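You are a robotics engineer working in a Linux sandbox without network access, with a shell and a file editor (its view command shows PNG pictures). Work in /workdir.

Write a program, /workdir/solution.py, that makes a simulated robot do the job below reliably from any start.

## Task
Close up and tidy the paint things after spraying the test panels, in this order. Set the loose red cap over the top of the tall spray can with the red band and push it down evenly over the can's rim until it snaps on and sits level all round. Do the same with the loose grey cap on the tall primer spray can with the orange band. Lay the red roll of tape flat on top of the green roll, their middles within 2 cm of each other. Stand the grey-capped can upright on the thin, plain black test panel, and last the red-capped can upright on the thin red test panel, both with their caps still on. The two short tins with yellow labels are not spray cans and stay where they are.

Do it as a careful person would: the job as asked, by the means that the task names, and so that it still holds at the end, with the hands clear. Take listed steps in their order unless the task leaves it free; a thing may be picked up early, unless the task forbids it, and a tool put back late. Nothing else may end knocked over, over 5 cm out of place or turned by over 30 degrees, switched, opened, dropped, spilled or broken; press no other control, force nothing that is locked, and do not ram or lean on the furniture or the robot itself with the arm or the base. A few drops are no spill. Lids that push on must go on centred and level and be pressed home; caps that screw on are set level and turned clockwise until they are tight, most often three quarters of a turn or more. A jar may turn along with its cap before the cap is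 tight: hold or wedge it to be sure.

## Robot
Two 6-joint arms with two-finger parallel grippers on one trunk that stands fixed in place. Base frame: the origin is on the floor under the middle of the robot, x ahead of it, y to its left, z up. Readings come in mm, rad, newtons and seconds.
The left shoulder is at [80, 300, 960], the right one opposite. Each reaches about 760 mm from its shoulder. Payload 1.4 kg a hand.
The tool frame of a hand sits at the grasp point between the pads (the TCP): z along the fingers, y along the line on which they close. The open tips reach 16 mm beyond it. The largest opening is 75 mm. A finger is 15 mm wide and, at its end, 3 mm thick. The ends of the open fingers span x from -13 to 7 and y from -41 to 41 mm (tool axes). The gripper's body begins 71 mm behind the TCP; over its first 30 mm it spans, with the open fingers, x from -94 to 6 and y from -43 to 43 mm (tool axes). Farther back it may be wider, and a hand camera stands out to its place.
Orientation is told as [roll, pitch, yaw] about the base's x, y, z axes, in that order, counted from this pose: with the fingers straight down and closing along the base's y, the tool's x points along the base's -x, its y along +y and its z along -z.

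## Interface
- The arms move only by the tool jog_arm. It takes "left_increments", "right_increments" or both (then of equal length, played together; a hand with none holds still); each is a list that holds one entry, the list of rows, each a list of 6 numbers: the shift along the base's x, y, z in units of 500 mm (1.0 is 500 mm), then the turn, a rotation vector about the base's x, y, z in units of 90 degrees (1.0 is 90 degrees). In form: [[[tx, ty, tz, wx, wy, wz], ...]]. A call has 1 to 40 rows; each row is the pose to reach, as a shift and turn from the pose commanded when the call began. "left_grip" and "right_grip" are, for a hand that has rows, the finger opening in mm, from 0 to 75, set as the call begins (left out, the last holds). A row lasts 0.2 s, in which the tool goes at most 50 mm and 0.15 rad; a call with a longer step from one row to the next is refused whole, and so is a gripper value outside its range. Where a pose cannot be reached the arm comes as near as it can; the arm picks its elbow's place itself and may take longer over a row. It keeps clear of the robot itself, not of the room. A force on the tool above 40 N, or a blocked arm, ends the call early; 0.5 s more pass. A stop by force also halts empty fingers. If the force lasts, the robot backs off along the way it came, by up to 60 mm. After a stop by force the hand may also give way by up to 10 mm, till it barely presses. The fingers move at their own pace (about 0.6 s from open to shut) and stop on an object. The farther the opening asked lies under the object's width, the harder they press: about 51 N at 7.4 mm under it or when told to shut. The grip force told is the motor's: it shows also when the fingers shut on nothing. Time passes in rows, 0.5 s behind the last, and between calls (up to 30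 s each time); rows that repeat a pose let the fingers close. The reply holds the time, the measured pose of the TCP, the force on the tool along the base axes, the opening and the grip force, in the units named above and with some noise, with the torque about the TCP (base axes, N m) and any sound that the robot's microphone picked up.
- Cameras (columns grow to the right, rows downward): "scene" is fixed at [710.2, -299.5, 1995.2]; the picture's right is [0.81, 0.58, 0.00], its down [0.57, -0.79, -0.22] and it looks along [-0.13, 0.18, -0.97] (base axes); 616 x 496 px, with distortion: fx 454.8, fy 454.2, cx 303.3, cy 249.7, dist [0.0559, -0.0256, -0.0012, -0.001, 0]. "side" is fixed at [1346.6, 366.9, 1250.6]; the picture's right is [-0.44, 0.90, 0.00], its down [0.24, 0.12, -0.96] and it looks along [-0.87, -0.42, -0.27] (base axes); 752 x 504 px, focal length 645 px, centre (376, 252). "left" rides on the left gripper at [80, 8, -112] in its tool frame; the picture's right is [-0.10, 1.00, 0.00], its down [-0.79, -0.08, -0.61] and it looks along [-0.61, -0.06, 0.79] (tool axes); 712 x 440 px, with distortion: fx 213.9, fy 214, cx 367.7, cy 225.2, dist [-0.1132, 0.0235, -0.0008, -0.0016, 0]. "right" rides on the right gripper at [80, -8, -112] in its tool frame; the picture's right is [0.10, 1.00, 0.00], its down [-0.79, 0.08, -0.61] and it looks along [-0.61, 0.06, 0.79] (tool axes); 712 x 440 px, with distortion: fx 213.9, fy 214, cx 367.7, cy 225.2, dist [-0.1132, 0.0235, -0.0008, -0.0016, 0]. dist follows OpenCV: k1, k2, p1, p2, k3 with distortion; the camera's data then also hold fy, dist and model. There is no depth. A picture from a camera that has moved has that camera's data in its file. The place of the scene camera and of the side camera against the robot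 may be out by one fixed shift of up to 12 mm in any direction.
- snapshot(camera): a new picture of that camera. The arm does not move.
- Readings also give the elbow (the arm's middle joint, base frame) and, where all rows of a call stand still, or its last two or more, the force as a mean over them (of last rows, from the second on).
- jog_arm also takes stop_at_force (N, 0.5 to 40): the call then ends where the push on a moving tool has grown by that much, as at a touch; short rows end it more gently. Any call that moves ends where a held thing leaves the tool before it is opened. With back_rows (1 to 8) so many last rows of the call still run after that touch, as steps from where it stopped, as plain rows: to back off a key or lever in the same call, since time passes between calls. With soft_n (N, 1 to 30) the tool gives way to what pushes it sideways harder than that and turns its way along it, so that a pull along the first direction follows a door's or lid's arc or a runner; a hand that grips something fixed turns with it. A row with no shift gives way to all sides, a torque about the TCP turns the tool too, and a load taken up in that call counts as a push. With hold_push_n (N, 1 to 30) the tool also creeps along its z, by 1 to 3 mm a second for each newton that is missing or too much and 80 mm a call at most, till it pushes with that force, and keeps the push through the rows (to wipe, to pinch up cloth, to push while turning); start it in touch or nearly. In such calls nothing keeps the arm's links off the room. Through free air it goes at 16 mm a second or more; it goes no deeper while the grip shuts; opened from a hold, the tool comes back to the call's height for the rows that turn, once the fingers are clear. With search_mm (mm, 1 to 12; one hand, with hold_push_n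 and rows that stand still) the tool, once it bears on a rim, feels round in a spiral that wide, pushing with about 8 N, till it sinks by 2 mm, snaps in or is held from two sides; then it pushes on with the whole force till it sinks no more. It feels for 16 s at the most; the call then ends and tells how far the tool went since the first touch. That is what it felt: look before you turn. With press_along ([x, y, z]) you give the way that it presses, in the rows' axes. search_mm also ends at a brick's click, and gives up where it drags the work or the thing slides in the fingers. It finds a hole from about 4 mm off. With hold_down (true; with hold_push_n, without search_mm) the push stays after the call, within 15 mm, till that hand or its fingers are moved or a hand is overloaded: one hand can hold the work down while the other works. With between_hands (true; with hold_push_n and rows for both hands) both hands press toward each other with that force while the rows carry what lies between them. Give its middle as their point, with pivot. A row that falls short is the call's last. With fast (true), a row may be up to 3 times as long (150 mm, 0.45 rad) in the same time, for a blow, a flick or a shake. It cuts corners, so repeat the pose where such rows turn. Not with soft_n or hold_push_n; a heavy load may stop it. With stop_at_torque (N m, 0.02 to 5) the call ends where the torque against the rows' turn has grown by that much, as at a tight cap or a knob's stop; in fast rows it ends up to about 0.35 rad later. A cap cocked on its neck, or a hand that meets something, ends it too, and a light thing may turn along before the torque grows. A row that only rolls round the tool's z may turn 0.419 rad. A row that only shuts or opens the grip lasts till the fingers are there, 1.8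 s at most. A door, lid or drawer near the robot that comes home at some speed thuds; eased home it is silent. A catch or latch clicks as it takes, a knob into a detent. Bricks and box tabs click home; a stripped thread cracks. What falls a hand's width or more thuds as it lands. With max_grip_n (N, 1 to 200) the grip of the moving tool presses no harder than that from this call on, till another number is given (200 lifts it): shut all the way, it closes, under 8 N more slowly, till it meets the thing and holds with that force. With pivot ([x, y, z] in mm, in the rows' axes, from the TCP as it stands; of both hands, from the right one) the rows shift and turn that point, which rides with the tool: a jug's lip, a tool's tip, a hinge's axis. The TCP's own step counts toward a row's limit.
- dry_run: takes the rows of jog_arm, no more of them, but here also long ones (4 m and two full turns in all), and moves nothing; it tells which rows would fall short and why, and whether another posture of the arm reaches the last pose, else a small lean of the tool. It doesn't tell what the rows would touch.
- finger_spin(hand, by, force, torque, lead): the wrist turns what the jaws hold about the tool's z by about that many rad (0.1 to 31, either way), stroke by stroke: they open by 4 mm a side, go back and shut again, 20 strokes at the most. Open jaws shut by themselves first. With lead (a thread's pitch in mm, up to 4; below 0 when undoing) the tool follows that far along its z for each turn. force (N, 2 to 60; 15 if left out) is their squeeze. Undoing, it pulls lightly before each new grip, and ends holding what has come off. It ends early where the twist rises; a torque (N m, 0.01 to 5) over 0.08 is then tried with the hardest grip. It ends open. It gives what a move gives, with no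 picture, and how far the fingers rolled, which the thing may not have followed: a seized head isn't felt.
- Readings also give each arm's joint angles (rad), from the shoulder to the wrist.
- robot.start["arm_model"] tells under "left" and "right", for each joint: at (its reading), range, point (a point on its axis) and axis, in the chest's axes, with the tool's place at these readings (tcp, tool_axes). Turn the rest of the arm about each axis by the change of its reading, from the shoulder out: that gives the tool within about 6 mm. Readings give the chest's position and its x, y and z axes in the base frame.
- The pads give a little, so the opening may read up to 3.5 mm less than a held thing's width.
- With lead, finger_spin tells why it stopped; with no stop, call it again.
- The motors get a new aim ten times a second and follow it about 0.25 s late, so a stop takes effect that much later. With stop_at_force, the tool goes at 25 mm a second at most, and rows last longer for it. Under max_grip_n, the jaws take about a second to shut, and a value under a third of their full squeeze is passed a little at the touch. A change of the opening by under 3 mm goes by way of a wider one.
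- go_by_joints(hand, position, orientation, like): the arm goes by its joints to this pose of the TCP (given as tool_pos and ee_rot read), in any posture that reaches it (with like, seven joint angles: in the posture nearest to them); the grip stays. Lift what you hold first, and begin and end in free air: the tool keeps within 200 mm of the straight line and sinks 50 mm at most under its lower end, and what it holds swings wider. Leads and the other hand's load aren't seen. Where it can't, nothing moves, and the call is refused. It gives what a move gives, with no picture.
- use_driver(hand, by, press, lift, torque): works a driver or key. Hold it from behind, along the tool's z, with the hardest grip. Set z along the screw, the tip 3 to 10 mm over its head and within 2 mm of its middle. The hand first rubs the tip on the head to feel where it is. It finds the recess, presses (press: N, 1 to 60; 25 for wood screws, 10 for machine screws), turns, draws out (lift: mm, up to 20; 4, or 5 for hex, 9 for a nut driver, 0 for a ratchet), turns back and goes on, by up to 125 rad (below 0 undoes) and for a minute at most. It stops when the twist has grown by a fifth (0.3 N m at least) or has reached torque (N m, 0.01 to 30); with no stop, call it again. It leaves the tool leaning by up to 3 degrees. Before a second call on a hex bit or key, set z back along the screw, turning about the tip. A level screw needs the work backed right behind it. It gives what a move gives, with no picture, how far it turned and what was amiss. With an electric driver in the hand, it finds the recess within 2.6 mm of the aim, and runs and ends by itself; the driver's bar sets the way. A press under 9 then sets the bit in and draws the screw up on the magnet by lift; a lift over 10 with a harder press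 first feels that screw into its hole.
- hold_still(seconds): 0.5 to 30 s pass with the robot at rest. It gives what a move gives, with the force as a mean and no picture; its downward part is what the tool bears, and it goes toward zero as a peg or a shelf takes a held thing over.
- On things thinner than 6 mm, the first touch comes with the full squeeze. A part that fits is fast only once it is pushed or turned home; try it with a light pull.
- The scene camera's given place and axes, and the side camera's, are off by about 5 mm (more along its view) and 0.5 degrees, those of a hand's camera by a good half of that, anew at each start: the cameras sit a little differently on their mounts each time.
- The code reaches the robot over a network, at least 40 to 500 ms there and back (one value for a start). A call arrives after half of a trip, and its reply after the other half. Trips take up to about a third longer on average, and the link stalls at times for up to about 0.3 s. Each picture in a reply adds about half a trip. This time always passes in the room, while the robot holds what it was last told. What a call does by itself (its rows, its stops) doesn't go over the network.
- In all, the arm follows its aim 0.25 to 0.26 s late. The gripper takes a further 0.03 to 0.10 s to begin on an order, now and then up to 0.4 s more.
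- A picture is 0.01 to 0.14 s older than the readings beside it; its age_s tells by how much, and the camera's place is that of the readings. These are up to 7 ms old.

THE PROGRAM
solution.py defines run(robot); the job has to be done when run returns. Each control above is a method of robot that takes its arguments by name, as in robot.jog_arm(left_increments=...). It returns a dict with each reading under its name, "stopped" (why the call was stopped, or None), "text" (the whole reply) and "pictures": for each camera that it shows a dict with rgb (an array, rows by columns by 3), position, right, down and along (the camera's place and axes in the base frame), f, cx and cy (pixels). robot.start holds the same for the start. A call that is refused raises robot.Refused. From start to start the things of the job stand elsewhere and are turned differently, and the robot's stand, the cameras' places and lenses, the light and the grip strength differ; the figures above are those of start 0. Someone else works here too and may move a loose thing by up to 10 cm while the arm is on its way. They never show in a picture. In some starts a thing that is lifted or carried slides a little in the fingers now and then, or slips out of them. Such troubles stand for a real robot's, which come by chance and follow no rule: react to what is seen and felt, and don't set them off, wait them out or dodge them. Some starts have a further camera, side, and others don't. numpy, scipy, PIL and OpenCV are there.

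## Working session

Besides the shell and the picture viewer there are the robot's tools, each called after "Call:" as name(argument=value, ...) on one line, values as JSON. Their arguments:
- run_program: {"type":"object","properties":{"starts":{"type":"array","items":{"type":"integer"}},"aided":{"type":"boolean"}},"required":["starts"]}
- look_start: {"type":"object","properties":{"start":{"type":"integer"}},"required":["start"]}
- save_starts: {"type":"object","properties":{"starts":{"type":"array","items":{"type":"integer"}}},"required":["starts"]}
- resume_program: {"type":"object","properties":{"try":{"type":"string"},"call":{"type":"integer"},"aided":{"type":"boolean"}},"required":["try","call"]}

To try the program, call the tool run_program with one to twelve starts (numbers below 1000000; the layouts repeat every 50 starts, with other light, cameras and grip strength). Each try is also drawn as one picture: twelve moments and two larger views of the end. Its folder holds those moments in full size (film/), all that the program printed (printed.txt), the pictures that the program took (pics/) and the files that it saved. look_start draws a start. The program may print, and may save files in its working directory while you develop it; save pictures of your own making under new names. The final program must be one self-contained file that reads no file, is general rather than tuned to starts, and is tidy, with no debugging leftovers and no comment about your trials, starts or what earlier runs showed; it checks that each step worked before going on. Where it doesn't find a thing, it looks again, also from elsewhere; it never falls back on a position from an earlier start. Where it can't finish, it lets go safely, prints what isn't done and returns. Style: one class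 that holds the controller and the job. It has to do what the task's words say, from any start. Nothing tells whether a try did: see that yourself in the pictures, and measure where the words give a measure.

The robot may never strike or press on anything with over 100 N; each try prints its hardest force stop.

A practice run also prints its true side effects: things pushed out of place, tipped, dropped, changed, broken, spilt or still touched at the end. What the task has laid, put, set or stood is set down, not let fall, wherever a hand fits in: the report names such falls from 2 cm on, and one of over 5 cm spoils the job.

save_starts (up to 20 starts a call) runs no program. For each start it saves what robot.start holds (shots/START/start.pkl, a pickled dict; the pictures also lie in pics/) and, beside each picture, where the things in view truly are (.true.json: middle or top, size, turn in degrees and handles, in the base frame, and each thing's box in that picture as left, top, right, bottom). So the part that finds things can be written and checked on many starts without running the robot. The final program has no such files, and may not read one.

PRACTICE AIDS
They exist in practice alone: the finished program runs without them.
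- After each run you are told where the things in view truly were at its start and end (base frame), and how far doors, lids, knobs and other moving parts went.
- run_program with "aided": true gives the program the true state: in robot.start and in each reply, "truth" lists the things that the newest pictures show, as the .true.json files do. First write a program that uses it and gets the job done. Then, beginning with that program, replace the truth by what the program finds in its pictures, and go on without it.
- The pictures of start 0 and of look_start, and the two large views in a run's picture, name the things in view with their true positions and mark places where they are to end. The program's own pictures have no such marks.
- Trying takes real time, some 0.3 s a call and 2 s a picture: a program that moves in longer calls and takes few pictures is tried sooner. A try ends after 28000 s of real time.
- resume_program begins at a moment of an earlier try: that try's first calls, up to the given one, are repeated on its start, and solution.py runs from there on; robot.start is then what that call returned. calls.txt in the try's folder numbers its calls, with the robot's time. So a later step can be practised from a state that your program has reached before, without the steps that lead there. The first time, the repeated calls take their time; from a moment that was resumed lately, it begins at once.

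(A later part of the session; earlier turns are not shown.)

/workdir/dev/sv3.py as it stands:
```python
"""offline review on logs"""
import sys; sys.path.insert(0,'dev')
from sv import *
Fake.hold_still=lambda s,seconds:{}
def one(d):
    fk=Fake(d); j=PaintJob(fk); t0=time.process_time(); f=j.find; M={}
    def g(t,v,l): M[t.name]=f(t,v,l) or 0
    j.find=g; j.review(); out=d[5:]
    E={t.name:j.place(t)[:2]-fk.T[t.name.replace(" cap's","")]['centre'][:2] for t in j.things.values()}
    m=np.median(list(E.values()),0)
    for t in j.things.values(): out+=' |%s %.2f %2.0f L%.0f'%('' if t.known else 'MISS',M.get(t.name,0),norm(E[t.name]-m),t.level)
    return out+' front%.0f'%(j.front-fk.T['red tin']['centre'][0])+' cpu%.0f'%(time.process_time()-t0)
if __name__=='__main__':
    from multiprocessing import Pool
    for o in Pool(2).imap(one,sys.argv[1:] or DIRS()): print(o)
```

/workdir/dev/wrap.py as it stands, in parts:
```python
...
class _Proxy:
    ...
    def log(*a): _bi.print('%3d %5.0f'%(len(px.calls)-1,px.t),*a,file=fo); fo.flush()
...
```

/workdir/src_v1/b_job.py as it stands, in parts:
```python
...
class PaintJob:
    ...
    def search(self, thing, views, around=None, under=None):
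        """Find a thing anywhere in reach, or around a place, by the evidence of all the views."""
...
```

```bash
cd /workdir && python - <<'EOF'
import re,glob,numpy as np,collections
R=collections.defaultdict(list)
for f in sorted(glob.glob('runs/03[4-6]*/log.txt')):
    L=open(f).read().split('\n')
    k=[i for i,l in enumerate(L) if 'PLAN red tape' in l]
    if not k: continue
    for l in L[k[0]:]:
        m=re.search(r' (grey can|red can) +(\w) ok e([\d.]+) c([\d.]+) s[\d.]+ h([\d.]+)',l)
        if m and float(m[5])>0.6: R[m[1],m[2]=='s'].append(float(m[4]))
for k,v in R.items(): print(k,len(v),np.percentile(v,[0,1,5,25,50]))
EOF
(time OMP_NUM_THREADS=1 python dev/sv3.py runs/035_start5* runs/036_start7* runs/034_start2* 2>&1 | cut -c1-230)
```

```text
('red can', True) 233 [0.96 0.96 0.97 0.98 0.98]
('grey can', True) 232 [0.24   0.2896 0.5385 0.98   0.98  ]
('grey can', False) 356 [0.75 0.87 0.91 0.95 0.98]
('red can', False) 468 [0.62   0.8634 0.92   0.96   0.97  ]
035_start50 | 0.00  1 L72 | 0.00  0 L0 | 0.00  0 L0 | 0.00  1 L0 | 0.00  0 L0 | 0.00  1 L0 | 0.00  1 L0 | 0.00  2 L72 | 0.00  0 L0 | 0.00  0 L0 front-200 cpu49
035_start51 | 0.00  2 L72 | 0.00  2 L0 | 0.00  2 L0 | 0.00  2 L0 | 0.00  3 L0 | 0.00  1 L0 | 0.00  0 L0 | 0.00  3 L72 | 0.00  1 L0 | 0.00  3 L0 front-205 cpu54
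035_start52 | 0.00  1 L72 | 0.00  3 L0 | 0.00  5 L0 | 0.00  3 L0 | 0.00  4 L0 | 0.00  1 L0 | 0.00  1 L0 | 0.00  2 L72 | 0.00  2 L0 | 0.00  4 L0 front-225 cpu67
035_start54 | 0.00  2 L72 | 0.00  1 L0 | 0.00  2 L0 | 0.00  2 L0 | 0.00  2 L0 | 0.00  1 L0 | 0.00  0 L0 | 0.00  1 L72 | 0.00  2 L0 | 0.00  0 L0 front-210 cpu59
035_start55 | 0.00  3 L72 | 0.00  1 L0 | 0.00  3 L0 | 0.00  5 L0 | 0.00  2 L0 | 0.00  2 L0 | 0.00  1 L0 | 0.00  5 L72 | 0.00  3 L0 | 0.00  1 L0 front-225 cpu54
035_start56 | 0.00  1 L72 | 0.00  0 L0 | 0.00  1 L0 | 0.00  1 L0 | 0.00  1 L0 | 0.00  1 L0 | 0.00  1 L0 | 0.00  1 L72 | 0.00  1 L0 | 0.00  2 L0 front-210 cpu45
035_start58 | 0.00  2 L72 | 0.00  1 L0 | 0.00  2 L0 | 0.00  2 L0 | 0.00  2 L0 | 0.00  1 L0 | 0.00  0 L0 | 0.00  4 L72 | 0.00  1 L0 | 0.00  0 L0 front-215 cpu65
035_start59 | 0.00  1 L72 | 0.00  1 L0 | 0.00  2 L0 | 0.00  1 L0 | 0.00  1 L0 | 0.00  0 L0 | 0.00  0 L0 | 0.00  2 L72 | 0.00  1 L0 | 0.00  0 L0 front-210 cpu44
036_start70 | 0.00  3 L72 | 0.00  1 L0 | 0.00  3 L0 | 0.00  4 L0 | 0.00  3 L0 | 0.00  1 L0 | 0.00  1 L0 | 0.00  5 L72 | 0.00  3 L0 | 0.00  2 L0 front-215 cpu54
036_start71 | 0.00  1 L72 | 0.00  2 L0 | 0.00  3 L0 | 0.00  4 L0 | 0.00  2 L0 | 0.00  1 L0 | 0.00  0 L0 | 0.00  1 L72 | 0.00  1 L0 | 0.00  1 L0 front-215 cpu47
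036_start74 | 0.00  3 L72 | 0.00  0 L0 | 0.00  1 L0 | 0.00  1 L0 | 0.00  1 L0 | 0.00  1 L0 | 0.00  0 L0 | 0.00  4 L72 | 0.00  1 L0 | 0.00  1 L0 front-200 cpu57
036_start75 | 0.00  1 L72 | 0.00  0 L0 | 0.00  1 L0 | 0.00  2 L0 | 0.00  0 L0 | 0.00  1 L0 | 0.00  0 L0 | 0.00  3 L72 | 0.00  1 L0 | 0.00  0 L0 front-215 cpu57
036_start76 | 0.00  2 L72 | 0.00  0 L0 | 0.00  1 L0 | 0.00  1 L0 | 0.00  1 L0 | 0.00  1 L0 | 0.00  0 L0 | 0.00  2 L72 | 0.00  1 L0 | 0.00  1 L0 front-225 cpu69
036_start77 | 0.00  1 L72 | 0.00  0 L0 | 0.00  1 L0 | 0.00  1 L0 | 0.00  0 L0 | 0.00  0 L0 | 0.00  1 L0 | 0.00  5 L72 | 0.00  1 L0 | 0.00  0 L0 front-200 cpu62
034_start21 | 0.00  1 L72 | 0.00  0 L0 | 0.00  0 L0 | 0.00  1 L0 | 0.00  1 L0 | 0.00  0 L0 | 0.00  1 L0 | 0.00  2 L72 | 0.00  1 L0 | 0.00  1 L0 front-210 cpu44
034_start28 | 0.00  3 L72 | 0.00  2 L0 | 0.00  4 L0 | 0.00  3 L0 | 0.00  3 L0 | 0.00  0 L0 | 0.00  0 L0 | 0.00  2 L72 | 0.00  2 L0 | 0.00  3 L0 front-215 cpu59
real	7m39.365s
user	14m48.191s
sys	0m0.896s
```

Call:
run_program(starts=[129,179,100,150,101,104,105,106,108,109,110,111], aided=true)

```text
start 129: the program ran to its end; ended at 508 s after 217 calls; force stops 0; side effects: none; picture: runs/039_start129/film.png
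truly, at the start (base frame, mm): spray can middle [693.0, -29.0, 939.0], turned 47.0 degrees; spray can middle [718.0, -167.0, 939.0], turned -4.0 degrees; insulating tape middle [582.0, -520.0, 859.0], turned -21.0 degrees; insulating tape middle [519.0, -292.0, 859.0], turned -162.0 degrees; paint test panel middle [680.0, -381.0, 852.0], turned -65.0 degrees; paint test panel middle [660.0, 400.0, 852.0], turned 90.0 degrees; small wax polish tin middle [670.0, -270.0, 886.0], turned -90.0 degrees; lid middle [670.0, -270.0, 948.0], turned -90.0 degrees; small wax polish tin middle [670.0, 150.0, 886.0], turned -90.0 degrees; lid middle [670.0, 150.0, 948.0], turned -90.0 degrees; calibration tile middle [770.0, 340.0, 854.0], turned -88.0 degrees; read button middle [785.0, 442.0, 919.0], slid to -0.0 (shut 0.0, open 3.0); gloss meter middle [785.0, 470.0, 883.0], turned -90.0 degrees
truly, at the end (base frame, mm): spray can middle [664.0, 399.0, 944.0], turned 88.0 degrees; spray can middle [682.0, -380.0, 944.0], turned -18.0 degrees; insulating tape middle [516.0, -292.0, 878.0], turned 7.0 degrees; insulating tape middle [519.0, -292.0, 859.0], turned -162.0 degrees; paint test panel middle [680.0, -381.0, 852.0], turned -65.0 degrees; paint test panel middle [660.0, 400.0, 852.0], turned 90.0 degrees; lid middle [664.0, 399.0, 1028.0], turned -65.0 degrees; lid middle [682.0, -380.0, 1028.0], turned -96.0 degrees; small wax polish tin middle [670.0, -270.0, 886.0], turned -90.0 degrees; small wax polish tin middle [670.0, 150.0, 886.0], turned -90.0 degrees
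truly, parts that move: read button slides from 0 (shut) to 3 (open) mm: -0 at the start, -0 to -0 on the way, -0 at the end; clear button slides from 0 (shut) to 3 (open) mm: -0 at the start, -0 to -0 on the way, -0 at the end; emergency stop slides from 0 (shut) to 6 (open) mm: 0 at the start, 0 to 0 on the way, 0 at the end; yellow backing plate turns from 0 (shut) to 360 (open) degrees: 0 at the start, 0 to 0 on the way, 0 at the end; lamp test button slides from 0 (shut) to 3 (open) mm: -0 at the start, -0 to -0 on the way, -0 at the end; zero button slides from 0 (shut) to 3 (open) mm: -0 at the start, -0 to -0 on the way, -0 at the end
211 Setback: the red tape is not seen where it was.
507 Both cans are capped and on their panels; the tapes are stacked.

start 179: the program ran to its end; ended at 447 s after 185 calls; force stops 0; side effects: none; picture: runs/039_start179/film.png
truly, at the start (base frame, mm): spray can middle [693.0, -29.0, 939.0], turned 47.0 degrees; spray can middle [718.0, -167.0, 939.0], turned -4.0 degrees; insulating tape middle [582.0, -520.0, 859.0], turned -21.0 degrees; insulating tape middle [519.0, -292.0, 859.0], turned -162.0 degrees; paint test panel middle [680.0, -381.0, 852.0], turned -65.0 degrees; paint test panel middle [660.0, 400.0, 852.0], turned 90.0 degrees; small wax polish tin middle [670.0, -270.0, 886.0], turned -90.0 degrees; lid middle [670.0, -270.0, 948.0], turned -90.0 degrees; small wax polish tin middle [670.0, 150.0, 886.0], turned -90.0 degrees; lid middle [670.0, 150.0, 948.0], turned -90.0 degrees; calibration tile middle [770.0, 340.0, 854.0], turned -88.0 degrees; read button middle [785.0, 442.0, 919.0], slid to -0.0 (shut 0.0, open 3.0); gloss meter middle [785.0, 470.0, 883.0],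 turned -90.0 degrees
truly, at the end (base frame, mm): spray can middle [662.0, 402.0, 944.0], turned 85.0 degrees; spray can middle [679.0, -380.0, 944.0], turned -22.0 degrees; insulating tape middle [519.0, -290.0, 878.0], turned 3.0 degrees; insulating tape middle [519.0, -292.0, 859.0], turned -162.0 degrees; paint test panel middle [680.0, -381.0, 852.0], turned -65.0 degrees; paint test panel middle [660.0, 400.0, 852.0], turned 90.0 degrees; lid middle [662.0, 402.0, 1028.0], turned -66.0 degrees; lid middle [679.0, -380.0, 1028.0], turned -99.0 degrees; small wax polish tin middle [670.0, -270.0, 886.0], turned -90.0 degrees; small wax polish tin middle [670.0, 150.0, 886.0], turned -90.0 degrees
truly, parts that move: read button slides from 0 (shut) to 3 (open) mm: -0 at the start, -0 to -0 on the way, -0 at the end; clear button slides from 0 (shut) to 3 (open) mm: -0 at the start, -0 to -0 on the way, -0 at the end; emergency stop slides from 0 (shut) to 6 (open) mm: 0 at the start, 0 to 0 on the way, 0 at the end; yellow backing plate turns from 0 (shut) to 360 (open) degrees: 0 at the start, 0 to 0 on the way, 0 at the end; lamp test button slides from 0 (shut) to 3 (open) mm: -0 at the start, -0 to -0 on the way, -0 at the end
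445 Both cans are capped and on their panels; the tapes are stacked.

start 100: the program ran to its end; ended at 443 s after 184 calls; force stops 0; side effects: none; picture: runs/039_start100/film.png
truly, at the start (base frame, mm): spray can middle [714.0, 69.0, 939.0], turned 106.0 degrees; spray can middle [597.0, -19.0, 939.0], turned -171.0 degrees; insulating tape middle [533.0, -380.0, 859.0], turned 70.0 degrees; insulating tape middle [543.0, -201.0, 859.0], turned -98.0 degrees; paint test panel middle [653.0, -497.0, 852.0], turned -28.0 degrees; paint test panel middle [668.0, 305.0, 852.0], turned 6.0 degrees; small wax polish tin middle [670.0, -220.0, 886.0], turned -90.0 degrees; small wax polish tin middle [670.0, 200.0, 886.0], turned -90.0 degrees; lid middle [670.0, -220.0, 948.0], turned -90.0 degrees; lid middle [670.0, 200.0, 948.0], turned -90.0 degrees; calibration tile middle [770.0, 390.0, 854.0], turned -88.0 degrees; read button middle [785.0, 492.0, 919.0], slid to -0.0 (shut 0.0, open 3.0); gloss meter middle [785.0, 520.0, 883.0], turned -90.0 degrees
truly, at the end (base frame, mm): spray can middle [669.0, 304.0, 944.0], turned 127.0 degrees; spray can middle [656.0, -497.0, 944.0], turned 143.0 degrees; insulating tape middle [537.0, -205.0, 878.0], turned 93.0 degrees; insulating tape middle [543.0, -201.0, 859.0], turned -98.0 degrees; paint test panel middle [653.0, -497.0, 852.0], turned -28.0 degrees; paint test panel middle [668.0, 305.0, 852.0], turned 6.0 degrees; lid middle [669.0, 304.0, 1028.0], turned -80.0 degrees; small wax polish tin middle [670.0, -220.0, 886.0], turned -90.0 degrees; small wax polish tin middle [670.0, 200.0, 886.0], turned -90.0 degrees; lid middle [656.0, -497.0, 1028.0], turned -116.0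 degrees
truly, parts that move: read button slides from 0 (shut) to 3 (open) mm: -0 at the start, -0 to -0 on the way, -0 at the end; clear button slides from 0 (shut) to 3 (open) mm: -0 at the start, -0 to -0 on the way, -0 at the end; emergency stop slides from 0 (shut) to 6 (open) mm: 0 at the start, 0 to 0 on the way, 0 at the end; yellow backing plate turns from 0 (shut) to 360 (open) degrees: 0 at the start, 0 to 0 on the way, 0 at the end
441 Both cans are capped and on their panels; the tapes are stacked.

start 150: the program ran to its end; ended at 387 s after 183 calls; force stops 0; side effects: none; picture: runs/039_start150/film.png
truly, at the start (base frame, mm): spray can middle [714.0, 69.0, 939.0], turned 106.0 degrees; spray can middle [597.0, -19.0, 939.0], turned -171.0 degrees; insulating tape middle [533.0, -380.0, 859.0], turned 70.0 degrees; insulating tape middle [543.0, -201.0, 859.0], turned -98.0 degrees; paint test panel middle [653.0, -497.0, 852.0], turned -28.0 degrees; paint test panel middle [668.0, 305.0, 852.0], turned 6.0 degrees; small wax polish tin middle [670.0, -220.0, 886.0], turned -90.0 degrees; small wax polish tin middle [670.0, 200.0, 886.0], turned -90.0 degrees; lid middle [670.0, -220.0, 948.0], turned -90.0 degrees; lid middle [670.0, 200.0, 948.0], turned -90.0 degrees; calibration tile middle [770.0, 390.0, 854.0], turned -88.0 degrees; read button middle [785.0, 492.0, 919.0], slid to -0.0 (shut 0.0, open 3.0); gloss meter middle [785.0, 520.0, 883.0], turned -90.0 degrees
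truly, at the end (base frame, mm): spray can middle [669.0, 307.0, 944.0], turned 126.0 degrees; spray can middle [653.0, -497.0, 944.0], turned 143.0 degrees; insulating tape middle [540.0, -200.0, 878.0], turned 91.0 degrees; insulating tape middle [543.0, -201.0, 859.0], turned -98.0 degrees; paint test panel middle [653.0, -497.0, 852.0], turned -28.0 degrees; paint test panel middle [668.0, 305.0, 852.0], turned 6.0 degrees; lid middle [669.0, 307.0, 1028.0], turned -81.0 degrees; small wax polish tin middle [670.0, 200.0, 886.0], turned -90.0 degrees; small wax polish tin middle [670.0, -220.0, 886.0], turned -90.0 degrees; lid middle [653.0, -497.0, 1028.0], turned -116.0 degrees
truly, parts that move: read button slides from 0 (shut) to 3 (open) mm: -0 at the start, -0 to -0 on the way, -0 at the end; clear button slides from 0 (shut) to 3 (open) mm: -0 at the start, -0 to -0 on the way, -0 at the end; emergency stop slides from 0 (shut) to 6 (open) mm: 0 at the start, 0 to 0 on the way, 0 at the end; yellow backing plate turns from 0 (shut) to 360 (open) degrees: 0 at the start, 0 to 0 on the way, 0 at the end; speed dial turns from 0 (shut) to 100 (open) degrees: 50 at the start, 50 to 50 on the way, 50 at the end
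386 Both cans are capped and on their panels; the tapes are stacked.

start 101: the program ran to its end; ended at 446 s after 173 calls; force stops 0; side effects: none; picture: runs/039_start101/film.png
truly, at the start (base frame, mm): spray can middle [645.0, 77.0, 939.0], turned 166.0 degrees; spray can middle [536.0, -41.0, 939.0], turned 149.0 degrees; insulating tape middle [606.0, -368.0, 859.0], turned -24.0 degrees; insulating tape middle [452.0, -180.0, 859.0], turned -180.0 degrees; paint test panel middle [657.0, -519.0, 852.0], turned 40.0 degrees; paint test panel middle [595.0, 325.0, 852.0], turned -85.0 degrees; small wax polish tin middle [620.0, -220.0, 886.0], turned -90.0 degrees; small wax polish tin middle [620.0, 200.0, 886.0], turned -90.0 degrees; lid middle [620.0, -220.0, 948.0], turned -90.0 degrees; lid middle [620.0, 200.0, 948.0], turned -90.0 degrees; calibration tile middle [720.0, 390.0, 854.0], turned -88.0 degrees; read button middle [735.0, 492.0, 919.0], slid to -0.0 (shut 0.0, open 3.0); gloss meter middle [735.0, 520.0, 883.0], turned -90.0 degrees; orange polishing pad middle [826.0, -346.0, 969.0], turned -90.0 degrees; yellow backing plate middle [826.0, -346.0, 985.0], turned to 0.0 degrees (shut 0.0, open 360.0)
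truly, at the end (base frame, mm): spray can middle [596.0, 326.0, 944.0], turned -170.0 degrees; spray can middle [656.0, -521.0, 944.0], turned 96.0 degrees; insulating tape middle [451.0, -179.0, 878.0], turned 0.0 degrees; insulating tape middle [452.0, -180.0, 859.0], turned -180.0 degrees; paint test panel middle [657.0, -519.0, 852.0], turned 40.0 degrees; paint test panel middle [595.0, 325.0, 852.0], turned -85.0 degrees; lid middle [596.0, 326.0, 1028.0], turned -77.0 degrees; small wax polish tin middle [620.0, 200.0, 886.0], turned -90.0 degrees; small wax polish tin middle [620.0, -220.0, 886.0], turned -90.0 degrees; lid middle [656.0, -521.0, 1028.0], turned -123.0 degrees
truly, parts that move: read button slides from 0 (shut) to 3 (open) mm: -0 at the start, -0 to -0 on the way, -0 at the end; yellow backing plate turns from 0 (shut) to 360 (open) degrees: 0 at the start, 0 to 0 on the way, 0 at the end; clear button slides from 0 (shut) to 3 (open) mm: -0 at the start, -0 to -0 on the way, -0 at the end; speed dial turns from 0 (shut) to 100 (open) degrees: 50 at the start, 50 to 50 on the way, 50 at the end; emergency stop slides from 0 (shut) to 6 (open) mm: 0 at the start, 0 to 0 on the way, 0 at the end
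443 Both cans are capped and on their panels; the tapes are stacked.

start 104: the program ran to its end; ended at 455 s after 182 calls; force stops 0; side effects: none; picture: runs/039_start104/film.png
truly, at the start (base frame, mm): spray can middle [534.0, 54.0, 939.0], turned -62.0 degrees; spray can middle [643.0, -104.0, 939.0], turned 149.0 degrees; insulating tape middle [535.0, -386.0, 859.0], turned -171.0 degrees; insulating tape middle [465.0, -174.0, 859.0], turned 129.0 degrees; paint test panel middle [640.0, -389.0, 852.0], turned -172.0 degrees; paint test panel middle [562.0, 410.0, 852.0], turned -80.0 degrees; small wax polish tin middle [620.0, -220.0, 886.0], turned -90.0 degrees; small wax polish tin middle [620.0, 200.0, 886.0], turned -90.0 degrees; lid middle [620.0, -220.0, 948.0], turned -90.0 degrees; lid middle [620.0, 200.0, 948.0], turned -90.0 degrees; calibration tile middle [720.0, 390.0, 854.0], turned -88.0 degrees; read button middle [735.0, 492.0, 919.0], slid to -0.0 (shut 0.0, open 3.0); gloss meter middle [735.0, 520.0, 883.0], turned -90.0 degrees; orange polishing pad middle [826.0, -346.0, 969.0], turned -90.0 degrees; yellow backing plate middle [826.0, -346.0, 985.0], turned to 0.0 degrees (shut 0.0, open 360.0)
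truly, at the end (base frame, mm): spray can middle [565.0, 410.0, 944.0], turned -21.0 degrees; spray can middle [641.0, -390.0, 944.0], turned 145.0 degrees; insulating tape middle [462.0, -175.0, 878.0], turned -143.0 degrees; insulating tape middle [465.0, -174.0, 859.0], turned 129.0 degrees; paint test panel middle [640.0, -389.0, 852.0], turned -171.0 degrees; paint test panel middle [562.0, 410.0, 852.0], turned -80.0 degrees; lid middle [565.0, 410.0, 1028.0], turned -67.0 degrees; lid middle [641.0, -390.0, 1028.0], turned -84.0 degrees; small wax polish tin middle [620.0, 200.0, 886.0], turned -90.0 degrees; small wax polish tin middle [620.0, -220.0, 886.0], turned -90.0 degrees
truly, parts that move: read button slides from 0 (shut) to 3 (open) mm: -0 at the start, -0 to -0 on the way, -0 at the end; yellow backing plate turns from 0 (shut) to 360 (open) degrees: 0 at the start, 0 to 0 on the way, 0 at the end; clear button slides from 0 (shut) to 3 (open) mm: -0 at the start, -0 to -0 on the way, -0 at the end; emergency stop slides from 0 (shut) to 6 (open) mm: 0 at the start, 0 to 0 on the way, 0 at the end
452 Both cans are capped and on their panels; the tapes are stacked.

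start 105: the program ran to its end; ended at 395 s after 180 calls; force stops 0; side effects: none; picture: runs/039_start105/film.png
truly, at the start (base frame, mm): spray can middle [646.0, 65.0, 939.0], turned -70.0 degrees; spray can middle [630.0, -98.0, 939.0], turned 118.0 degrees; insulating tape middle [462.0, -365.0, 859.0], turned -72.0 degrees; insulating tape middle [489.0, -179.0, 859.0], turned 142.0 degrees; paint test panel middle [627.0, -349.0, 852.0], turned 166.0 degrees; paint test panel middle [522.0, 343.0, 852.0], turned -177.0 degrees; small wax polish tin middle [620.0, -220.0, 886.0], turned -90.0 degrees; small wax polish tin middle [620.0, 200.0, 886.0], turned -90.0 degrees; lid middle [620.0, -220.0, 948.0], turned -90.0 degrees; lid middle [620.0, 200.0, 948.0], turned -90.0 degrees; calibration tile middle [720.0, 390.0, 854.0], turned -88.0 degrees; read button middle [735.0, 492.0, 919.0], slid to -0.0 (shut 0.0, open 3.0); gloss meter middle [735.0, 520.0, 883.0], turned -90.0 degrees; orange polishing pad middle [826.0, -346.0, 969.0], turned -90.0 degrees; yellow backing plate middle [826.0, -346.0, 985.0], turned to 0.0 degrees (shut 0.0, open 360.0)
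truly, at the end (base frame, mm): spray can middle [520.0, 343.0, 944.0], turned -40.0 degrees; spray can middle [632.0, -348.0, 944.0], turned 118.0 degrees; insulating tape middle [488.0, -178.0, 878.0], turned -47.0 degrees; insulating tape middle [489.0, -179.0, 859.0], turned 142.0 degrees; paint test panel middle [627.0, -349.0, 852.0], turned 167.0 degrees; paint test panel middle [522.0, 343.0, 852.0], turned -177.0 degrees; lid middle [520.0, 343.0, 1028.0], turned -72.0 degrees; lid middle [632.0, -348.0, 1028.0], turned -81.0 degrees; small wax polish tin middle [620.0, 200.0, 886.0], turned -90.0 degrees; small wax polish tin middle [620.0, -220.0, 886.0], turned -90.0 degrees
truly, parts that move: read button slides from 0 (shut) to 3 (open) mm: -0 at the start, -0 to -0 on the way, -0 at the end; yellow backing plate turns from 0 (shut) to 360 (open) degrees: 0 at the start, 0 to 0 on the way, 0 at the end; clear button slides from 0 (shut) to 3 (open) mm: -0 at the start, -0 to -0 on the way, -0 at the end; speed dial turns from 0 (shut) to 100 (open) degrees: 50 at the start, 50 to 50 on the way, 50 at the end; polisher switch slides from 0 (shut) to 10 (open) mm: -0 at the start, -0 to -0 on the way, -0 at the end
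394 Both cans are capped and on their panels; the tapes are stacked.

start 106: the program ran to its end; ended at 435 s after 176 calls; force stops 0; side effects: none; picture: runs/039_start106/film.png
truly, at the start (base frame, mm): spray can middle [545.0, 118.0, 939.0], turned 49.0 degrees; spray can middle [561.0, 0.0, 939.0], turned -105.0 degrees; insulating tape middle [513.0, -372.0, 859.0], turned 118.0 degrees; insulating tape middle [521.0, -129.0, 859.0], turned -136.0 degrees; paint test panel middle [621.0, -321.0, 852.0], turned -93.0 degrees; paint test panel middle [535.0, 430.0, 852.0], turned 43.0 degrees; small wax polish tin middle [620.0, 250.0, 886.0], turned -90.0 degrees; lid middle [620.0, 250.0, 948.0], turned -90.0 degrees; small wax polish tin middle [620.0, -170.0, 886.0], turned -90.0 degrees; lid middle [620.0, -170.0, 948.0], turned -90.0 degrees; calibration tile middle [720.0, 440.0, 854.0], turned -88.0 degrees; read button middle [735.0, 542.0, 919.0], slid to -0.0 (shut 0.0, open 3.0); gloss meter middle [735.0, 570.0, 883.0], turned -90.0 degrees; orange polishing pad middle [826.0, -296.0, 969.0], turned -90.0 degrees; yellow backing plate middle [826.0, -296.0, 985.0], turned to 0.0 degrees (shut 0.0, open 360.0)
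truly, at the end (base frame, mm): spray can middle [533.0, 433.0, 944.0], turned 81.0 degrees; spray can middle [624.0, -323.0, 944.0], turned -138.0 degrees; insulating tape middle [520.0, -129.0, 878.0], turned 148.0 degrees; insulating tape middle [521.0, -129.0, 859.0], turned -136.0 degrees; paint test panel middle [621.0, -321.0, 852.0], turned -93.0 degrees; paint test panel middle [535.0, 430.0, 852.0], turned 43.0 degrees; lid middle [533.0, 433.0, 1028.0], turned -73.0 degrees; lid middle [624.0, -323.0, 1028.0], turned -105.0 degrees; small wax polish tin middle [620.0, 250.0, 886.0], turned -90.0 degrees; small wax polish tin middle [620.0, -170.0, 886.0], turned -90.0 degrees
truly, parts that move: read button slides from 0 (shut) to 3 (open) mm: -0 at the start, -0 to -0 on the way, -0 at the end; yellow backing plate turns from 0 (shut) to 360 (open) degrees: 0 at the start, 0 to 0 on the way, 0 at the end; clear button slides from 0 (shut) to 3 (open) mm: -0 at the start, -0 to -0 on the way, -0 at the end; emergency stop slides from 0 (shut) to 6 (open) mm: 0 at the start, 0 to 0 on the way, 0 at the end; lamp test button slides from 0 (shut) to 3 (open) mm: -0 at the start, -0 to -0 on the way, -0 at the end
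433 Both cans are capped and on their panels; the tapes are stacked.

start 108: the program ran to its end; ended at 438 s after 172 calls; force stops 0; side effects: none; picture: runs/039_start108/film.png
truly, at the start (base frame, mm): spray can middle [553.0, 120.0, 939.0], turned 43.0 degrees; spray can middle [538.0, -53.0, 939.0], turned 76.0 degrees; insulating tape middle [405.0, -405.0, 859.0], turned 37.0 degrees; insulating tape middle [448.0, -255.0, 859.0], turned -38.0 degrees; paint test panel middle [579.0, -459.0, 852.0], turned 116.0 degrees; paint test panel middle [502.0, 373.0, 852.0], turned 97.0 degrees; small wax polish tin middle [570.0, 250.0, 886.0], turned -90.0 degrees; lid middle [570.0, 250.0, 948.0], turned -90.0 degrees; small wax polish tin middle [570.0, -170.0, 886.0], turned -90.0 degrees; lid middle [570.0, -170.0, 948.0], turned -90.0 degrees; calibration tile middle [670.0, 440.0, 854.0], turned -88.0 degrees; read button middle [685.0, 542.0, 919.0], slid to -0.0 (shut 0.0, open 3.0); orange polishing pad middle [776.0, -296.0, 969.0], turned -90.0 degrees; yellow backing plate middle [776.0, -296.0, 985.0], turned to 0.0 degrees (shut 0.0, open 360.0); gloss meter middle [685.0, 570.0, 883.0], turned -90.0 degrees; rotary polisher middle [779.0, -289.0, 1076.0], turned -121.0 degrees
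truly, at the end (base frame, mm): spray can middle [502.0, 374.0, 944.0], turned 73.0 degrees; spray can middle [577.0, -460.0, 944.0], turned 32.0 degrees; insulating tape middle [443.0, -255.0, 878.0], turned 60.0 degrees; insulating tape middle [448.0, -255.0, 859.0], turned -38.0 degrees; paint test panel middle [579.0, -459.0, 852.0], turned 116.0 degrees; paint test panel middle [502.0, 373.0, 852.0], turned 97.0 degrees; lid middle [502.0, 374.0, 1028.0], turned -74.0 degrees; small wax polish tin middle [570.0, 250.0, 886.0], turned -90.0 degrees; lid middle [577.0, -460.0, 1028.0], turned -122.0 degrees; small wax polish tin middle [570.0, -170.0, 886.0], turned -90.0 degrees; rotary polisher middle [779.0, -289.0, 1076.0], turned -121.0 degrees; battery pack middle [774.0, -295.0, 1172.0], turned -121.0 degrees; calibration tile middle [670.0, 440.0, 854.0], turned -88.0 degrees; yellow backing plate middle [776.0, -296.0, 985.0], turned to 0.0 degrees (shut 0.0, open 360.0); orange polishing pad middle [776.0, -296.0, 969.0], turned -90.0 degrees
truly, parts that move: read button slides from 0 (shut) to 3 (open) mm: -0 at the start, -0 to -0 on the way, -0 at the end; yellow backing plate turns from 0 (shut) to 360 (open) degrees: 0 at the start, 0 to 0 on the way, 0 at the end; speed dial turns from 0 (shut) to 100 (open) degrees: 50 at the start, 50 to 50 on the way, 50 at the end; polisher switch slides from 0 (shut) to 10 (open) mm: -0 at the start, -0 to -0 on the way, -0 at the end
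435 Both cans are capped and on their panels; the tapes are stacked.

start 109: the program ran to its end; ended at 393 s after 191 calls; force stops 0; side effects: none; picture: runs/039_start109/film.png
truly, at the start (base frame, mm): spray can middle [535.0, 74.0, 939.0], turned 97.0 degrees; spray can middle [576.0, -56.0, 939.0], turned 147.0 degrees; insulating tape middle [526.0, -467.0, 859.0], turned 179.0 degrees; insulating tape middle [525.0, -228.0, 859.0], turned -54.0 degrees; paint test panel middle [665.0, -343.0, 852.0], turned 171.0 degrees; paint test panel middle [559.0, 444.0, 852.0], turned -121.0 degrees; small wax polish tin middle [620.0, -220.0, 886.0], turned -90.0 degrees; small wax polish tin middle [620.0, 200.0, 886.0], turned -90.0 degrees; lid middle [620.0, -220.0, 948.0], turned -90.0 degrees; lid middle [620.0, 200.0, 948.0], turned -90.0 degrees; calibration tile middle [720.0, 390.0, 854.0], turned -88.0 degrees; read button middle [735.0, 492.0, 919.0], slid to -0.0 (shut 0.0, open 3.0); gloss meter middle [735.0, 520.0, 883.0], turned -90.0 degrees; orange polishing pad middle [826.0, -346.0, 969.0], turned -90.0 degrees; yellow backing plate middle [826.0, -346.0, 985.0], turned to 0.0 degrees (shut 0.0, open 360.0)
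truly, at the end (base frame, mm): spray can middle [562.0, 445.0, 944.0], turned 138.0 degrees; spray can middle [667.0, -344.0, 944.0], turned 116.0 degrees; insulating tape middle [523.0, -228.0, 878.0], turned -153.0 degrees; insulating tape middle [525.0, -228.0, 859.0], turned -54.0 degrees; paint test panel middle [665.0, -343.0, 852.0], turned 171.0 degrees; paint test panel middle [559.0, 444.0, 852.0], turned -121.0 degrees; lid middle [562.0, 445.0, 1028.0], turned -64.0 degrees; lid middle [667.0, -344.0, 1028.0], turned -103.0 degrees; small wax polish tin middle [620.0, 200.0, 886.0], turned -90.0 degrees; small wax polish tin middle [620.0, -220.0, 886.0], turned -90.0 degrees
truly, parts that move: read button slides from 0 (shut) to 3 (open) mm: -0 at the start, -0 to -0 on the way, -0 at the end; yellow backing plate turns from 0 (shut) to 360 (open) degrees: 0 at the start, 0 to 0 on the way, 0 at the end; clear button slides from 0 (shut) to 3 (open) mm: -0 at the start, -0 to -0 on the way, -0 at the end; emergency stop slides from 0 (shut) to 6 (open) mm: 0 at the start, 0 to 0 on the way, 0 at the end
392 Both cans are capped and on their panels; the tapes are stacked.

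start 110: the program ran to its end; ended at 461 s after 186 calls; force stops 0; side effects: none; picture: runs/039_start110/film.png
truly, at the start (base frame, mm): spray can middle [598.0, 97.0, 939.0], turned 56.0 degrees; spray can middle [544.0, -127.0, 939.0], turned 81.0 degrees; insulating tape middle [560.0, -513.0, 859.0], turned -153.0 degrees; insulating tape middle [557.0, -390.0, 859.0], turned 0.0 degrees; paint test panel middle [667.0, -336.0, 852.0], turned 136.0 degrees; paint test panel middle [616.0, 465.0, 852.0], turned 109.0 degrees; small wax polish tin middle [620.0, -220.0, 886.0], turned -90.0 degrees; small wax polish tin middle [620.0, 200.0, 886.0], turned -90.0 degrees; lid middle [620.0, -220.0, 948.0], turned -90.0 degrees; lid middle [620.0, 200.0, 948.0], turned -90.0 degrees; calibration tile middle [720.0, 390.0, 854.0], turned -88.0 degrees; read button middle [735.0, 492.0, 919.0], slid to -0.0 (shut 0.0, open 3.0); gloss meter middle [735.0, 520.0, 883.0], turned -90.0 degrees; orange polishing pad middle [826.0, -346.0, 969.0], turned -90.0 degrees; yellow backing plate middle [826.0, -346.0, 985.0], turned to 0.0 degrees (shut 0.0, open 360.0)
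truly, at the end (base frame, mm): spray can middle [618.0, 467.0, 944.0], turned 94.0 degrees; spray can middle [670.0, -336.0, 944.0], turned 43.0 degrees; insulating tape middle [553.0, -388.0, 878.0], turned -141.0 degrees; insulating tape middle [557.0, -390.0, 859.0], turned 1.0 degrees; paint test panel middle [667.0, -336.0, 852.0], turned 136.0 degrees; paint test panel middle [616.0, 465.0, 852.0], turned 109.0 degrees; lid middle [670.0, -336.0, 1028.0], turned -141.0 degrees; lid middle [618.0, 467.0, 1028.0], turned -56.0 degrees; small wax polish tin middle [620.0, 200.0, 886.0], turned -90.0 degrees; small wax polish tin middle [620.0, -220.0, 886.0], turned -90.0 degrees
truly, parts that move: read button slides from 0 (shut) to 3 (open) mm: -0 at the start, -0 to -0 on the way, -0 at the end; yellow backing plate turns from 0 (shut) to 360 (open) degrees: 0 at the start, 0 to 0 on the way, 0 at the end; clear button slides from 0 (shut) to 3 (open) mm: -0 at the start, -0 to -0 on the way, -0 at the end; speed dial turns from 0 (shut) to 100 (open) degrees: 50 at the start, 50 to 50 on the way, 50 at the end; lamp test button slides from 0 (shut) to 3 (open) mm: -0 at the start, -0 to -0 on the way, -0 at the end; emergency stop slides from 0 (shut) to 6 (open) mm: 0 at the start, 0 to 0 on the way, 0 at the end
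349 Setback: the red can has slid down in the fingers.
459 Both cans are capped and on their panels; the tapes are stacked.

start 111: the program ran to its end; ended at 406 s after 176 calls; force stops 0; side effects: none; picture: runs/039_start111/film.png
truly, at the start (base frame, mm): spray can middle [631.0, 115.0, 939.0], turned -86.0 degrees; spray can middle [641.0, -4.0, 939.0], turned 52.0 degrees; insulating tape middle [481.0, -442.0, 859.0], turned -112.0 degrees; insulating tape middle [477.0, -247.0, 859.0], turned 132.0 degrees; paint test panel middle [594.0, -360.0, 852.0], turned -92.0 degrees; paint test panel middle [574.0, 393.0, 852.0], turned 90.0 degrees; small wax polish tin middle [620.0, 250.0, 886.0], turned -90.0 degrees; lid middle [620.0, 250.0, 948.0], turned -90.0 degrees; small wax polish tin middle [620.0, -170.0, 886.0], turned -90.0 degrees; lid middle [620.0, -170.0, 948.0], turned -90.0 degrees; calibration tile middle [720.0, 440.0, 854.0], turned -88.0 degrees; read button middle [735.0, 542.0, 919.0], slid to -0.0 (shut 0.0, open 3.0); gloss meter middle [735.0, 570.0, 883.0], turned -90.0 degrees; orange polishing pad middle [826.0, -296.0, 969.0], turned -90.0 degrees; yellow backing plate middle [826.0, -296.0, 985.0], turned to 0.0 degrees (shut 0.0, open 360.0)
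truly, at the end (base frame, mm): spray can middle [575.0, 391.0, 944.0], turned -58.0 degrees; spray can middle [596.0, -361.0, 944.0], turned 20.0 degrees; insulating tape middle [472.0, -246.0, 878.0], turned -87.0 degrees; insulating tape middle [477.0, -247.0, 859.0], turned 132.0 degrees; paint test panel middle [594.0, -360.0, 852.0], turned -92.0 degrees; paint test panel middle [574.0, 393.0, 852.0], turned 90.0 degrees; lid middle [575.0, 391.0, 1028.0], turned -75.0 degrees; lid middle [596.0, -361.0, 1028.0], turned -108.0 degrees; small wax polish tin middle [620.0, 250.0, 886.0], turned -90.0 degrees; small wax polish tin middle [620.0, -170.0, 886.0], turned -90.0 degrees
truly, parts that move: read button slides from 0 (shut) to 3 (open) mm: -0 at the start, -0 to -0 on the way, -0 at the end; yellow backing plate turns from 0 (shut) to 360 (open) degrees: 0 at the start, 0 to 0 on the way, 0 at the end; clear button slides from 0 (shut) to 3 (open) mm: -0 at the start, -0 to -0 on the way, -0 at the end; emergency stop slides from 0 (shut) to 6 (open) mm: 0 at the start, 0 to 0 on the way, 0 at the end
405 Both cans are capped and on their panels; the tapes are stacked.
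```

```bash
cd /workdir; grep -E "HELD|PUSH|SAY|TEXT|PLAN|JAWS" runs/039_start129/log.txt | head -70 | cut -c1-190
```

```text
  6    15 PLAN red cap 16.2 left pitch 11 heading -13 cpu 2.1
 15    64 JAWS 0 64.2 [675.5 151.5 951.1]
 17    66      HELD red cap e0.74 c0.96 s0.0 h0.9 grip [ 3.3 -0.2 -0.3] [-56.3   0.1 -10.6] tilt [ 1.1 -0.3] err (array([4. , 1.6, 2.6]), 1)
 20    73      HELD red cap e0.70 c0.96 s0.0 h0.9 grip [ 5.8 -0.2  0.5] [-55.6   0.1 -13.7] tilt [-3.7  1.9] err (array([3.5, 5.5, 1.1]), 4)
 22    79      HELD red cap e0.65 c0.95 s0.0 h0.9 grip [ 5.8 -0.2  0.4] [-55.6   0.  -13.6] tilt [ 0.4 -0.5] err (array([ 7.2,  4.1, 15.2]), 3)
 27    85      HELD red cap e0.69 c0.96 s0.0 h0.7 grip [ 5.6 -0.2  0.6] [-55.6   0.1 -13.6] tilt [ 3.3 -1.6] err (array([  6.9,   3.5, -13.1]), 2)
 30    92      HELD red cap e0.68 c0.96 s0.0 h0.9 grip [ 5.8 -0.2  0.5] [-55.6   0.1 -13.6] tilt [-0.6  0.4] err (array([3.7, 3.9, 1.5]), 0)
 35    99      HELD red cap e0.69 c0.96 s0.0 h0.7 grip [ 5.6 -0.3  0.6] [-55.7   0.2 -13.6] tilt [-0.1  0.2] err (array([ 0. ,  3.2, -0.5]), 1)
 40   106      HELD red cap e0.68 c0.96 s0.0 h0.7 grip [ 5.5 -0.3  0.7] [-55.7   0.2 -13.6] tilt [ 0.4 -0. ] err (array([1.8, 4.3, 0.2]), 1)
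 45   112      HELD red cap e0.70 c0.96 s0.0 h0.7 grip [ 5.5 -0.3  0.7] [-55.7   0.3 -13.6] tilt [ 0.5 -0.3] err (array([1.8, 3.5, 1.6]), 1)
 48   116      HELD red cap e0.69 c0.96 s0.0 h0.7 grip [ 5.6 -0.3  0.6] [-55.7   0.2 -13.6] tilt [-0.  0.] err (array([2.2, 3.5, 1.4]), 1)
 50   121 PUSH (2,) 2.4 [ 696.   -25.9 1028.3]
 51   126    TEXT ['heard: snap']
 51   126 PUSH (18, 0) -0.5 [ 696.5  -25.2 1028.8]
 52   128 PUSH (-2.2,) -1.9 [ 696.4  -25.6 1030.7]
 53   129 PUSH (0,) 2.5 [ 696.   -26.3 1028.2]
 54   131 JAWS 75 74.9 [ 696.   -26.  1028.5]
 56   134 PLAN grey cap 20.1 right pitch 20 heading 3 cpu 0.3
 66   157 JAWS 0 64.6 [ 675.5 -266.5  951.2]
 68   159      HELD grey cap e0.66 c0.77 s0.0 h0.9 grip [3.3 0.3 0.7] [-53.9   0.1 -19.5] tilt [0.7 0.2] err (array([4.5, 4. , 0.9]), 1)
 71   164      HELD grey cap e0.61 c0.64 s0.0 h0.9 grip [3.3 0.2 0.8] [-53.9   0.1 -19.5] tilt [-0.5  0.2] err (array([4.3, 3.5, 0.3]), 1)
 73   169      HELD grey cap e0.62 c0.65 s0.0 h0.9 grip [3.3 0.2 0.8] [-53.9   0.1 -19.5] tilt [-0.4 -0.1] err (array([5.1, 2.2, 1.1]), 0)
 77   174      HELD grey cap e0.59 c0.68 s0.0 h0.8 grip [3.1 0.2 0.8] [-53.9   0.1 -19.5] tilt [0.1 0. ] err (array([4.1, 3.9, 1.4]), 0)
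 79   179 PUSH (2,) 3.6 [ 720.5 -161.6 1025.9]
 80   185    TEXT ['heard: snap']
 80   185 PUSH (18, 0) -0.1 [ 721.2 -162.4 1026. ]
 81   186 PUSH (-2.2,) -0.6 [ 721.1 -161.  1026.6]
 82   188 PUSH (0,) 1.1 [ 721.1 -161.5 1025.5]
 83   189 JAWS 75 74.9 [ 721.1 -161.5 1025.6]
 85   192 PLAN red tape 25.6 right pitch 57 heading -22 cpu 0.5
 97   211 SAY Setback: the red tape is not seen where it was.
106   258 PLAN red tape 23.4 right pitch 50 heading -29 cpu 0.6
115   285 JAWS 0 60.7 [ 605.7 -607.9  869.3]
117   286      HELD red tape e0.75 c0.92 s0.0 h0.9 grip [ 2.2  0.2 11.5] [-36.7   0.1 -44. ] tilt [ 0.5 -0.2] err (array([ 7.5,  4.3, -0.3]), 0)
120   294      HELD red tape e0.70 c0.93 s0.0 h0.9 grip [ 2.1  0.2 11.7] [-36.7   0.1 -44. ] tilt [0.7 0.3] err (array([ 7. ,  5.4, -1. ]), 1)
122   298      HELD red tape e0.72 c0.92 s0.0 h0.9 grip [ 1.9  0.3 12. ] [-36.7   0.1 -44. ] tilt [0.  0.1] err (array([ 6. ,  5.8, -0.2]), 0)
125   302      HELD red tape e0.73 c0.92 s0.0 h0.9 grip [ 1.7  0.3 12.2] [-36.7   0.1 -44. ] tilt [ 0.  -0.2] err (array([6.7, 4.5, 0.4]), 0)
127   307 PUSH (2,) 3.0 [ 514.7 -287.1  888.1]
128   309 PUSH (0,) -0.7 [ 515.4 -288.1  888.8]
129   310 JAWS 75 74.9 [ 515.6 -287.3  888.4]
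131   313 PLAN grey can 23.9 right pitch 18 heading 12 cpu 0.2
140   331 JAWS 0 65.3 [ 720.1 -162.7  945.2]
142   333      HELD grey can e0.69 c0.50 s0.0 h0.5 grip [4.2 0.2 3.3] [-54.4  -0.1 -17.9] tilt [ 0.8 -0. ] err (array([5.9, 2. , 4.9]), 1)
144   341      HELD grey can e0.74 c0.50 s0.0 h0.5 grip [4.2 0.2 3.2] [-54.4  -0.2 -17.9] tilt [0.8 0. ] err (array([4.3, 5. , 4.7]), 1)
146   346      HELD grey can e0.75 c0.50 s0.0 h0.5 grip [4.3 0.2 3.2] [-54.4  -0.1 -17.9] tilt [0.9 0.1] err (array([4.5, 4.6, 3.9]), 1)
148   351      HELD grey can e0.75 c0.50 s0.0 h0.5 grip [4.3 0.2 3.3] [-54.4  -0.1 -17.9] tilt [ 1.  -0.1] err (array([5.2, 4.1, 3.4]), 1)
150   356      HELD grey can e0.69 c0.50 s0.0 h0.5 grip [4.4 0.2 3.8] [-54.4  -0.2 -17.9] tilt [0.7 0.1] err (array([5.9, 2.7, 2.6]), 1)
152   360      HELD grey can e0.64 c0.50 s0.0 h0.5 grip [4.4 0.2 3.5] [-54.4  -0.1 -17.9] tilt [0.4 0. ] err (array([5.6, 3.2, 2.4]), 0)
154   365      HELD grey can e0.67 c0.50 s0.0 h0.5 grip [4.4 0.2 3.7] [-54.4  -0.1 -17.9] tilt [-0.   0.3] err (array([5.3, 3. , 2.1]), 0)
156   369      HELD grey can e0.66 c0.50 s0.0 h0.5 grip [4.4 0.2 3.5] [-54.4  -0.1 -17.9] tilt [ 0.2 -0.4] err (array([5.7, 3.7, 2.8]), 1)
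158   373      HELD grey can e0.69 c0.50 s0.0 h0.6 grip [5.7 0.2 4.1] [-54.4  -0.  -17.9] tilt [-0.3  0.3] err (array([6. , 6. , 2.5]), 1)
160   373      HELD grey can e0.69 c0.47 s0.0 h0.6 grip [5.7 0.2 4.2] [-54.4   0.  -17.9] tilt [-0.3  0.3] err (array([6.3, 5.1, 2.8]), 1)
162   383      HELD grey can e0.70 c0.47 s0.0 h0.6 grip [5.7 0.2 4.3] [-54.4   0.1 -17.9] tilt [-0.3  0.3] err (array([6.5, 3.9, 1.3]), 1)
164   387      HELD grey can e0.70 c0.47 s0.0 h0.6 grip [5.7 0.2 4.3] [-54.4   0.1 -17.9] tilt [ 0.2 -0.2] err (array([6.3, 3.5, 0.5]), 1)
166   395 PUSH (2,) 2.9 [ 683.3 -375.3  948.5]
167   396 PUSH (0,) -1.1 [ 683.5 -375.6  949.6]
168   398 JAWS 75 74.7 [ 683.5 -375.5  949.4]
170   401 PLAN red can 23.6 left pitch 18 heading -27 cpu 0.2
180   427 JAWS 0 65.5 [694.9 -25.5 943.8]
182   429      HELD red can e0.74 c0.50 s0.0 h0.5 grip [3.3 0.1 2.9] [-54.5  -0.2 -17.8] tilt [ 0.5 -0.4] err (array([2.8, 3.9, 4.9]), 1)
184   436      HELD red can e0.74 c0.50 s0.0 h0.5 grip [3.3 0.  2.9] [-54.5  -0.2 -17.8] tilt [ 1.6 -0.7] err (array([1. , 4.1, 1.2]), 2)
186   441      HELD red can e0.74 c0.50 s0.0 h0.5 grip [3.3 0.  2.8] [-54.5  -0.2 -17.8] tilt [ 1.4 -0.6] err (array([2.8, 5.2, 0.2]), 1)
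188   445      HELD red can e0.73 c0.50 s0.0 h0.5 grip [ 3.3 -0.   2.9] [-54.5  -0.2 -17.8] tilt [ 1.1 -0.5] err (array([2.3, 3.7, 0.4]), 1)
190   450      HELD red can e0.72 c0.50 s0.0 h0.5 grip [3.3 0.  2.8] [-54.5  -0.2 -17.8] tilt [ 1.2 -0.5] err (array([ 2.7,  5.6, -0.7]), 1)
192   455      HELD red can e0.72 c0.50 s0.0 h0.5 grip [3.3 0.  3. ] [-54.5  -0.2 -17.8] tilt [ 0.8 -0.2] err (array([ 1.7,  5.3, -1.3]), 0)
194   459      HELD red can e0.75 c0.50 s0.0 h0.5 grip [ 4.2 -0.1  2.6] [-54.5   0.3 -17.8] tilt [0.7 0.3] err (array([ 1.6,  6.1, -1.7]), 1)
196   464      HELD red can e0.73 c0.50 s0.0 h0.5 grip [ 4.2 -0.   2.6] [-54.5   0.3 -17.8] tilt [0.7 0.3] err (array([ 0.7,  5.6, -1.2]), 1)
198   469      HELD red can e0.72 c0.50 s0.0 h0.5 grip [ 4.2 -0.   2.8] [-54.5   0.3 -17.8] tilt [0.7 0.5] err (array([ 0.8,  6.6, -1.9]), 1)
200   473      HELD red can e0.73 c0.50 s0.0 h0.5 grip [ 4.2 -0.1  2.6] [-54.5   0.2 -17.8] tilt [-0.7  0.3] err (array([-0.4,  6.9, -1.7]), 2)
202   473      HELD red can e0.72 c0.50 s0.0 h0.5 grip [ 4.2 -0.1  2.6] [-54.5   0.2 -17.8] tilt [-0.7  0.3] err (array([-0.2,  6. , -1.5]), 2)
```

```bash
cd /workdir && python - <<'EOF'
import re,glob,numpy as np
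# slides of light things: change of the measured grip between pick and set-down
for f in sorted(glob.glob('runs/03[4-9]*/log.txt')):
    cur=None;seq=[]
    def flush():
        if len(seq)>1:
            a=np.array(seq); d=a-a[0]
            if abs(d[:,:3]).max()>4 or abs(d[:,3:]).max()>3: print(f[5:-8],cur,' '.join('%.0f/%.0f/%.0f'%(x[0],x[2],x[5] if abs(a[0,5])<40 else x[3]) for x in d))
    for l in open(f):
        if 'PLAN' in l or 'END' in l: flush(); seq=[]
        m=re.search(r'HELD (\w+ \w+) .*grip \[([^\]]*)\] \[([^\]]*)\]',l)
        if m: cur=m[1]; seq.append([float(x) for x in (m[2]+' '+m[3]).split()])
EOF
```

```text
034_start67 grey can 0/0/0 0/0/0 0/0/0 0/0/0 0/0/0 0/0/0 5/1/0 5/1/0 5/1/0 10/2/0 10/3/0
034_start67 red can 0/0/0 0/0/0 0/0/0 0/-0/0 0/0/0 0/0/0 0/0/0 0/0/0 5/1/0 5/1/0 5/1/0 4/1/0 4/1/0
034_start68 red cap 0/0/0 1/-0/-4 1/-0/-4 1/-0/-4
035_start63 red tape 0/0/0 3/6/0 3/6/0 3/7/0
036_start82 grey can 0/0/0 0/0/0 5/2/0 5/2/0 5/2/0 5/2/0 5/2/0 5/2/0 5/2/0 5/2/0 8/3/0 8/3/0
036_start82 red can 0/0/0 0/-0/0 0/-0/0 0/-0/0 0/-0/0 -0/-0/0 0/0/0 -0/-0/0 0/-0/0 0/-0/0 0/-0/0 6/1/0 6/2/0
039_start101 grey can 0/0/0 0/0/0 1/0/0 1/-0/0 1/-0/0 1/-0/0 7/1/0 7/1/0 7/2/0 7/2/0 7/2/0 7/2/0 7/2/0 7/2/0
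039_start105 red can 0/0/0 0/-0/0 0/-0/0 0/-0/0 7/2/0 7/2/0 7/2/0 7/2/0 7/2/0 7/2/0 7/2/0
039_start110 grey can 0/0/0 0/-0/0 0/0/0 0/1/0 0/0/0 0/-0/0 0/0/0 0/0/0 0/0/0 5/1/0 5/1/0
039_start129 red cap 0/0/0 2/1/-3 2/1/-3 2/1/-3 2/1/-3 2/1/-3 2/1/-3 2/1/-3 2/1/-3
```

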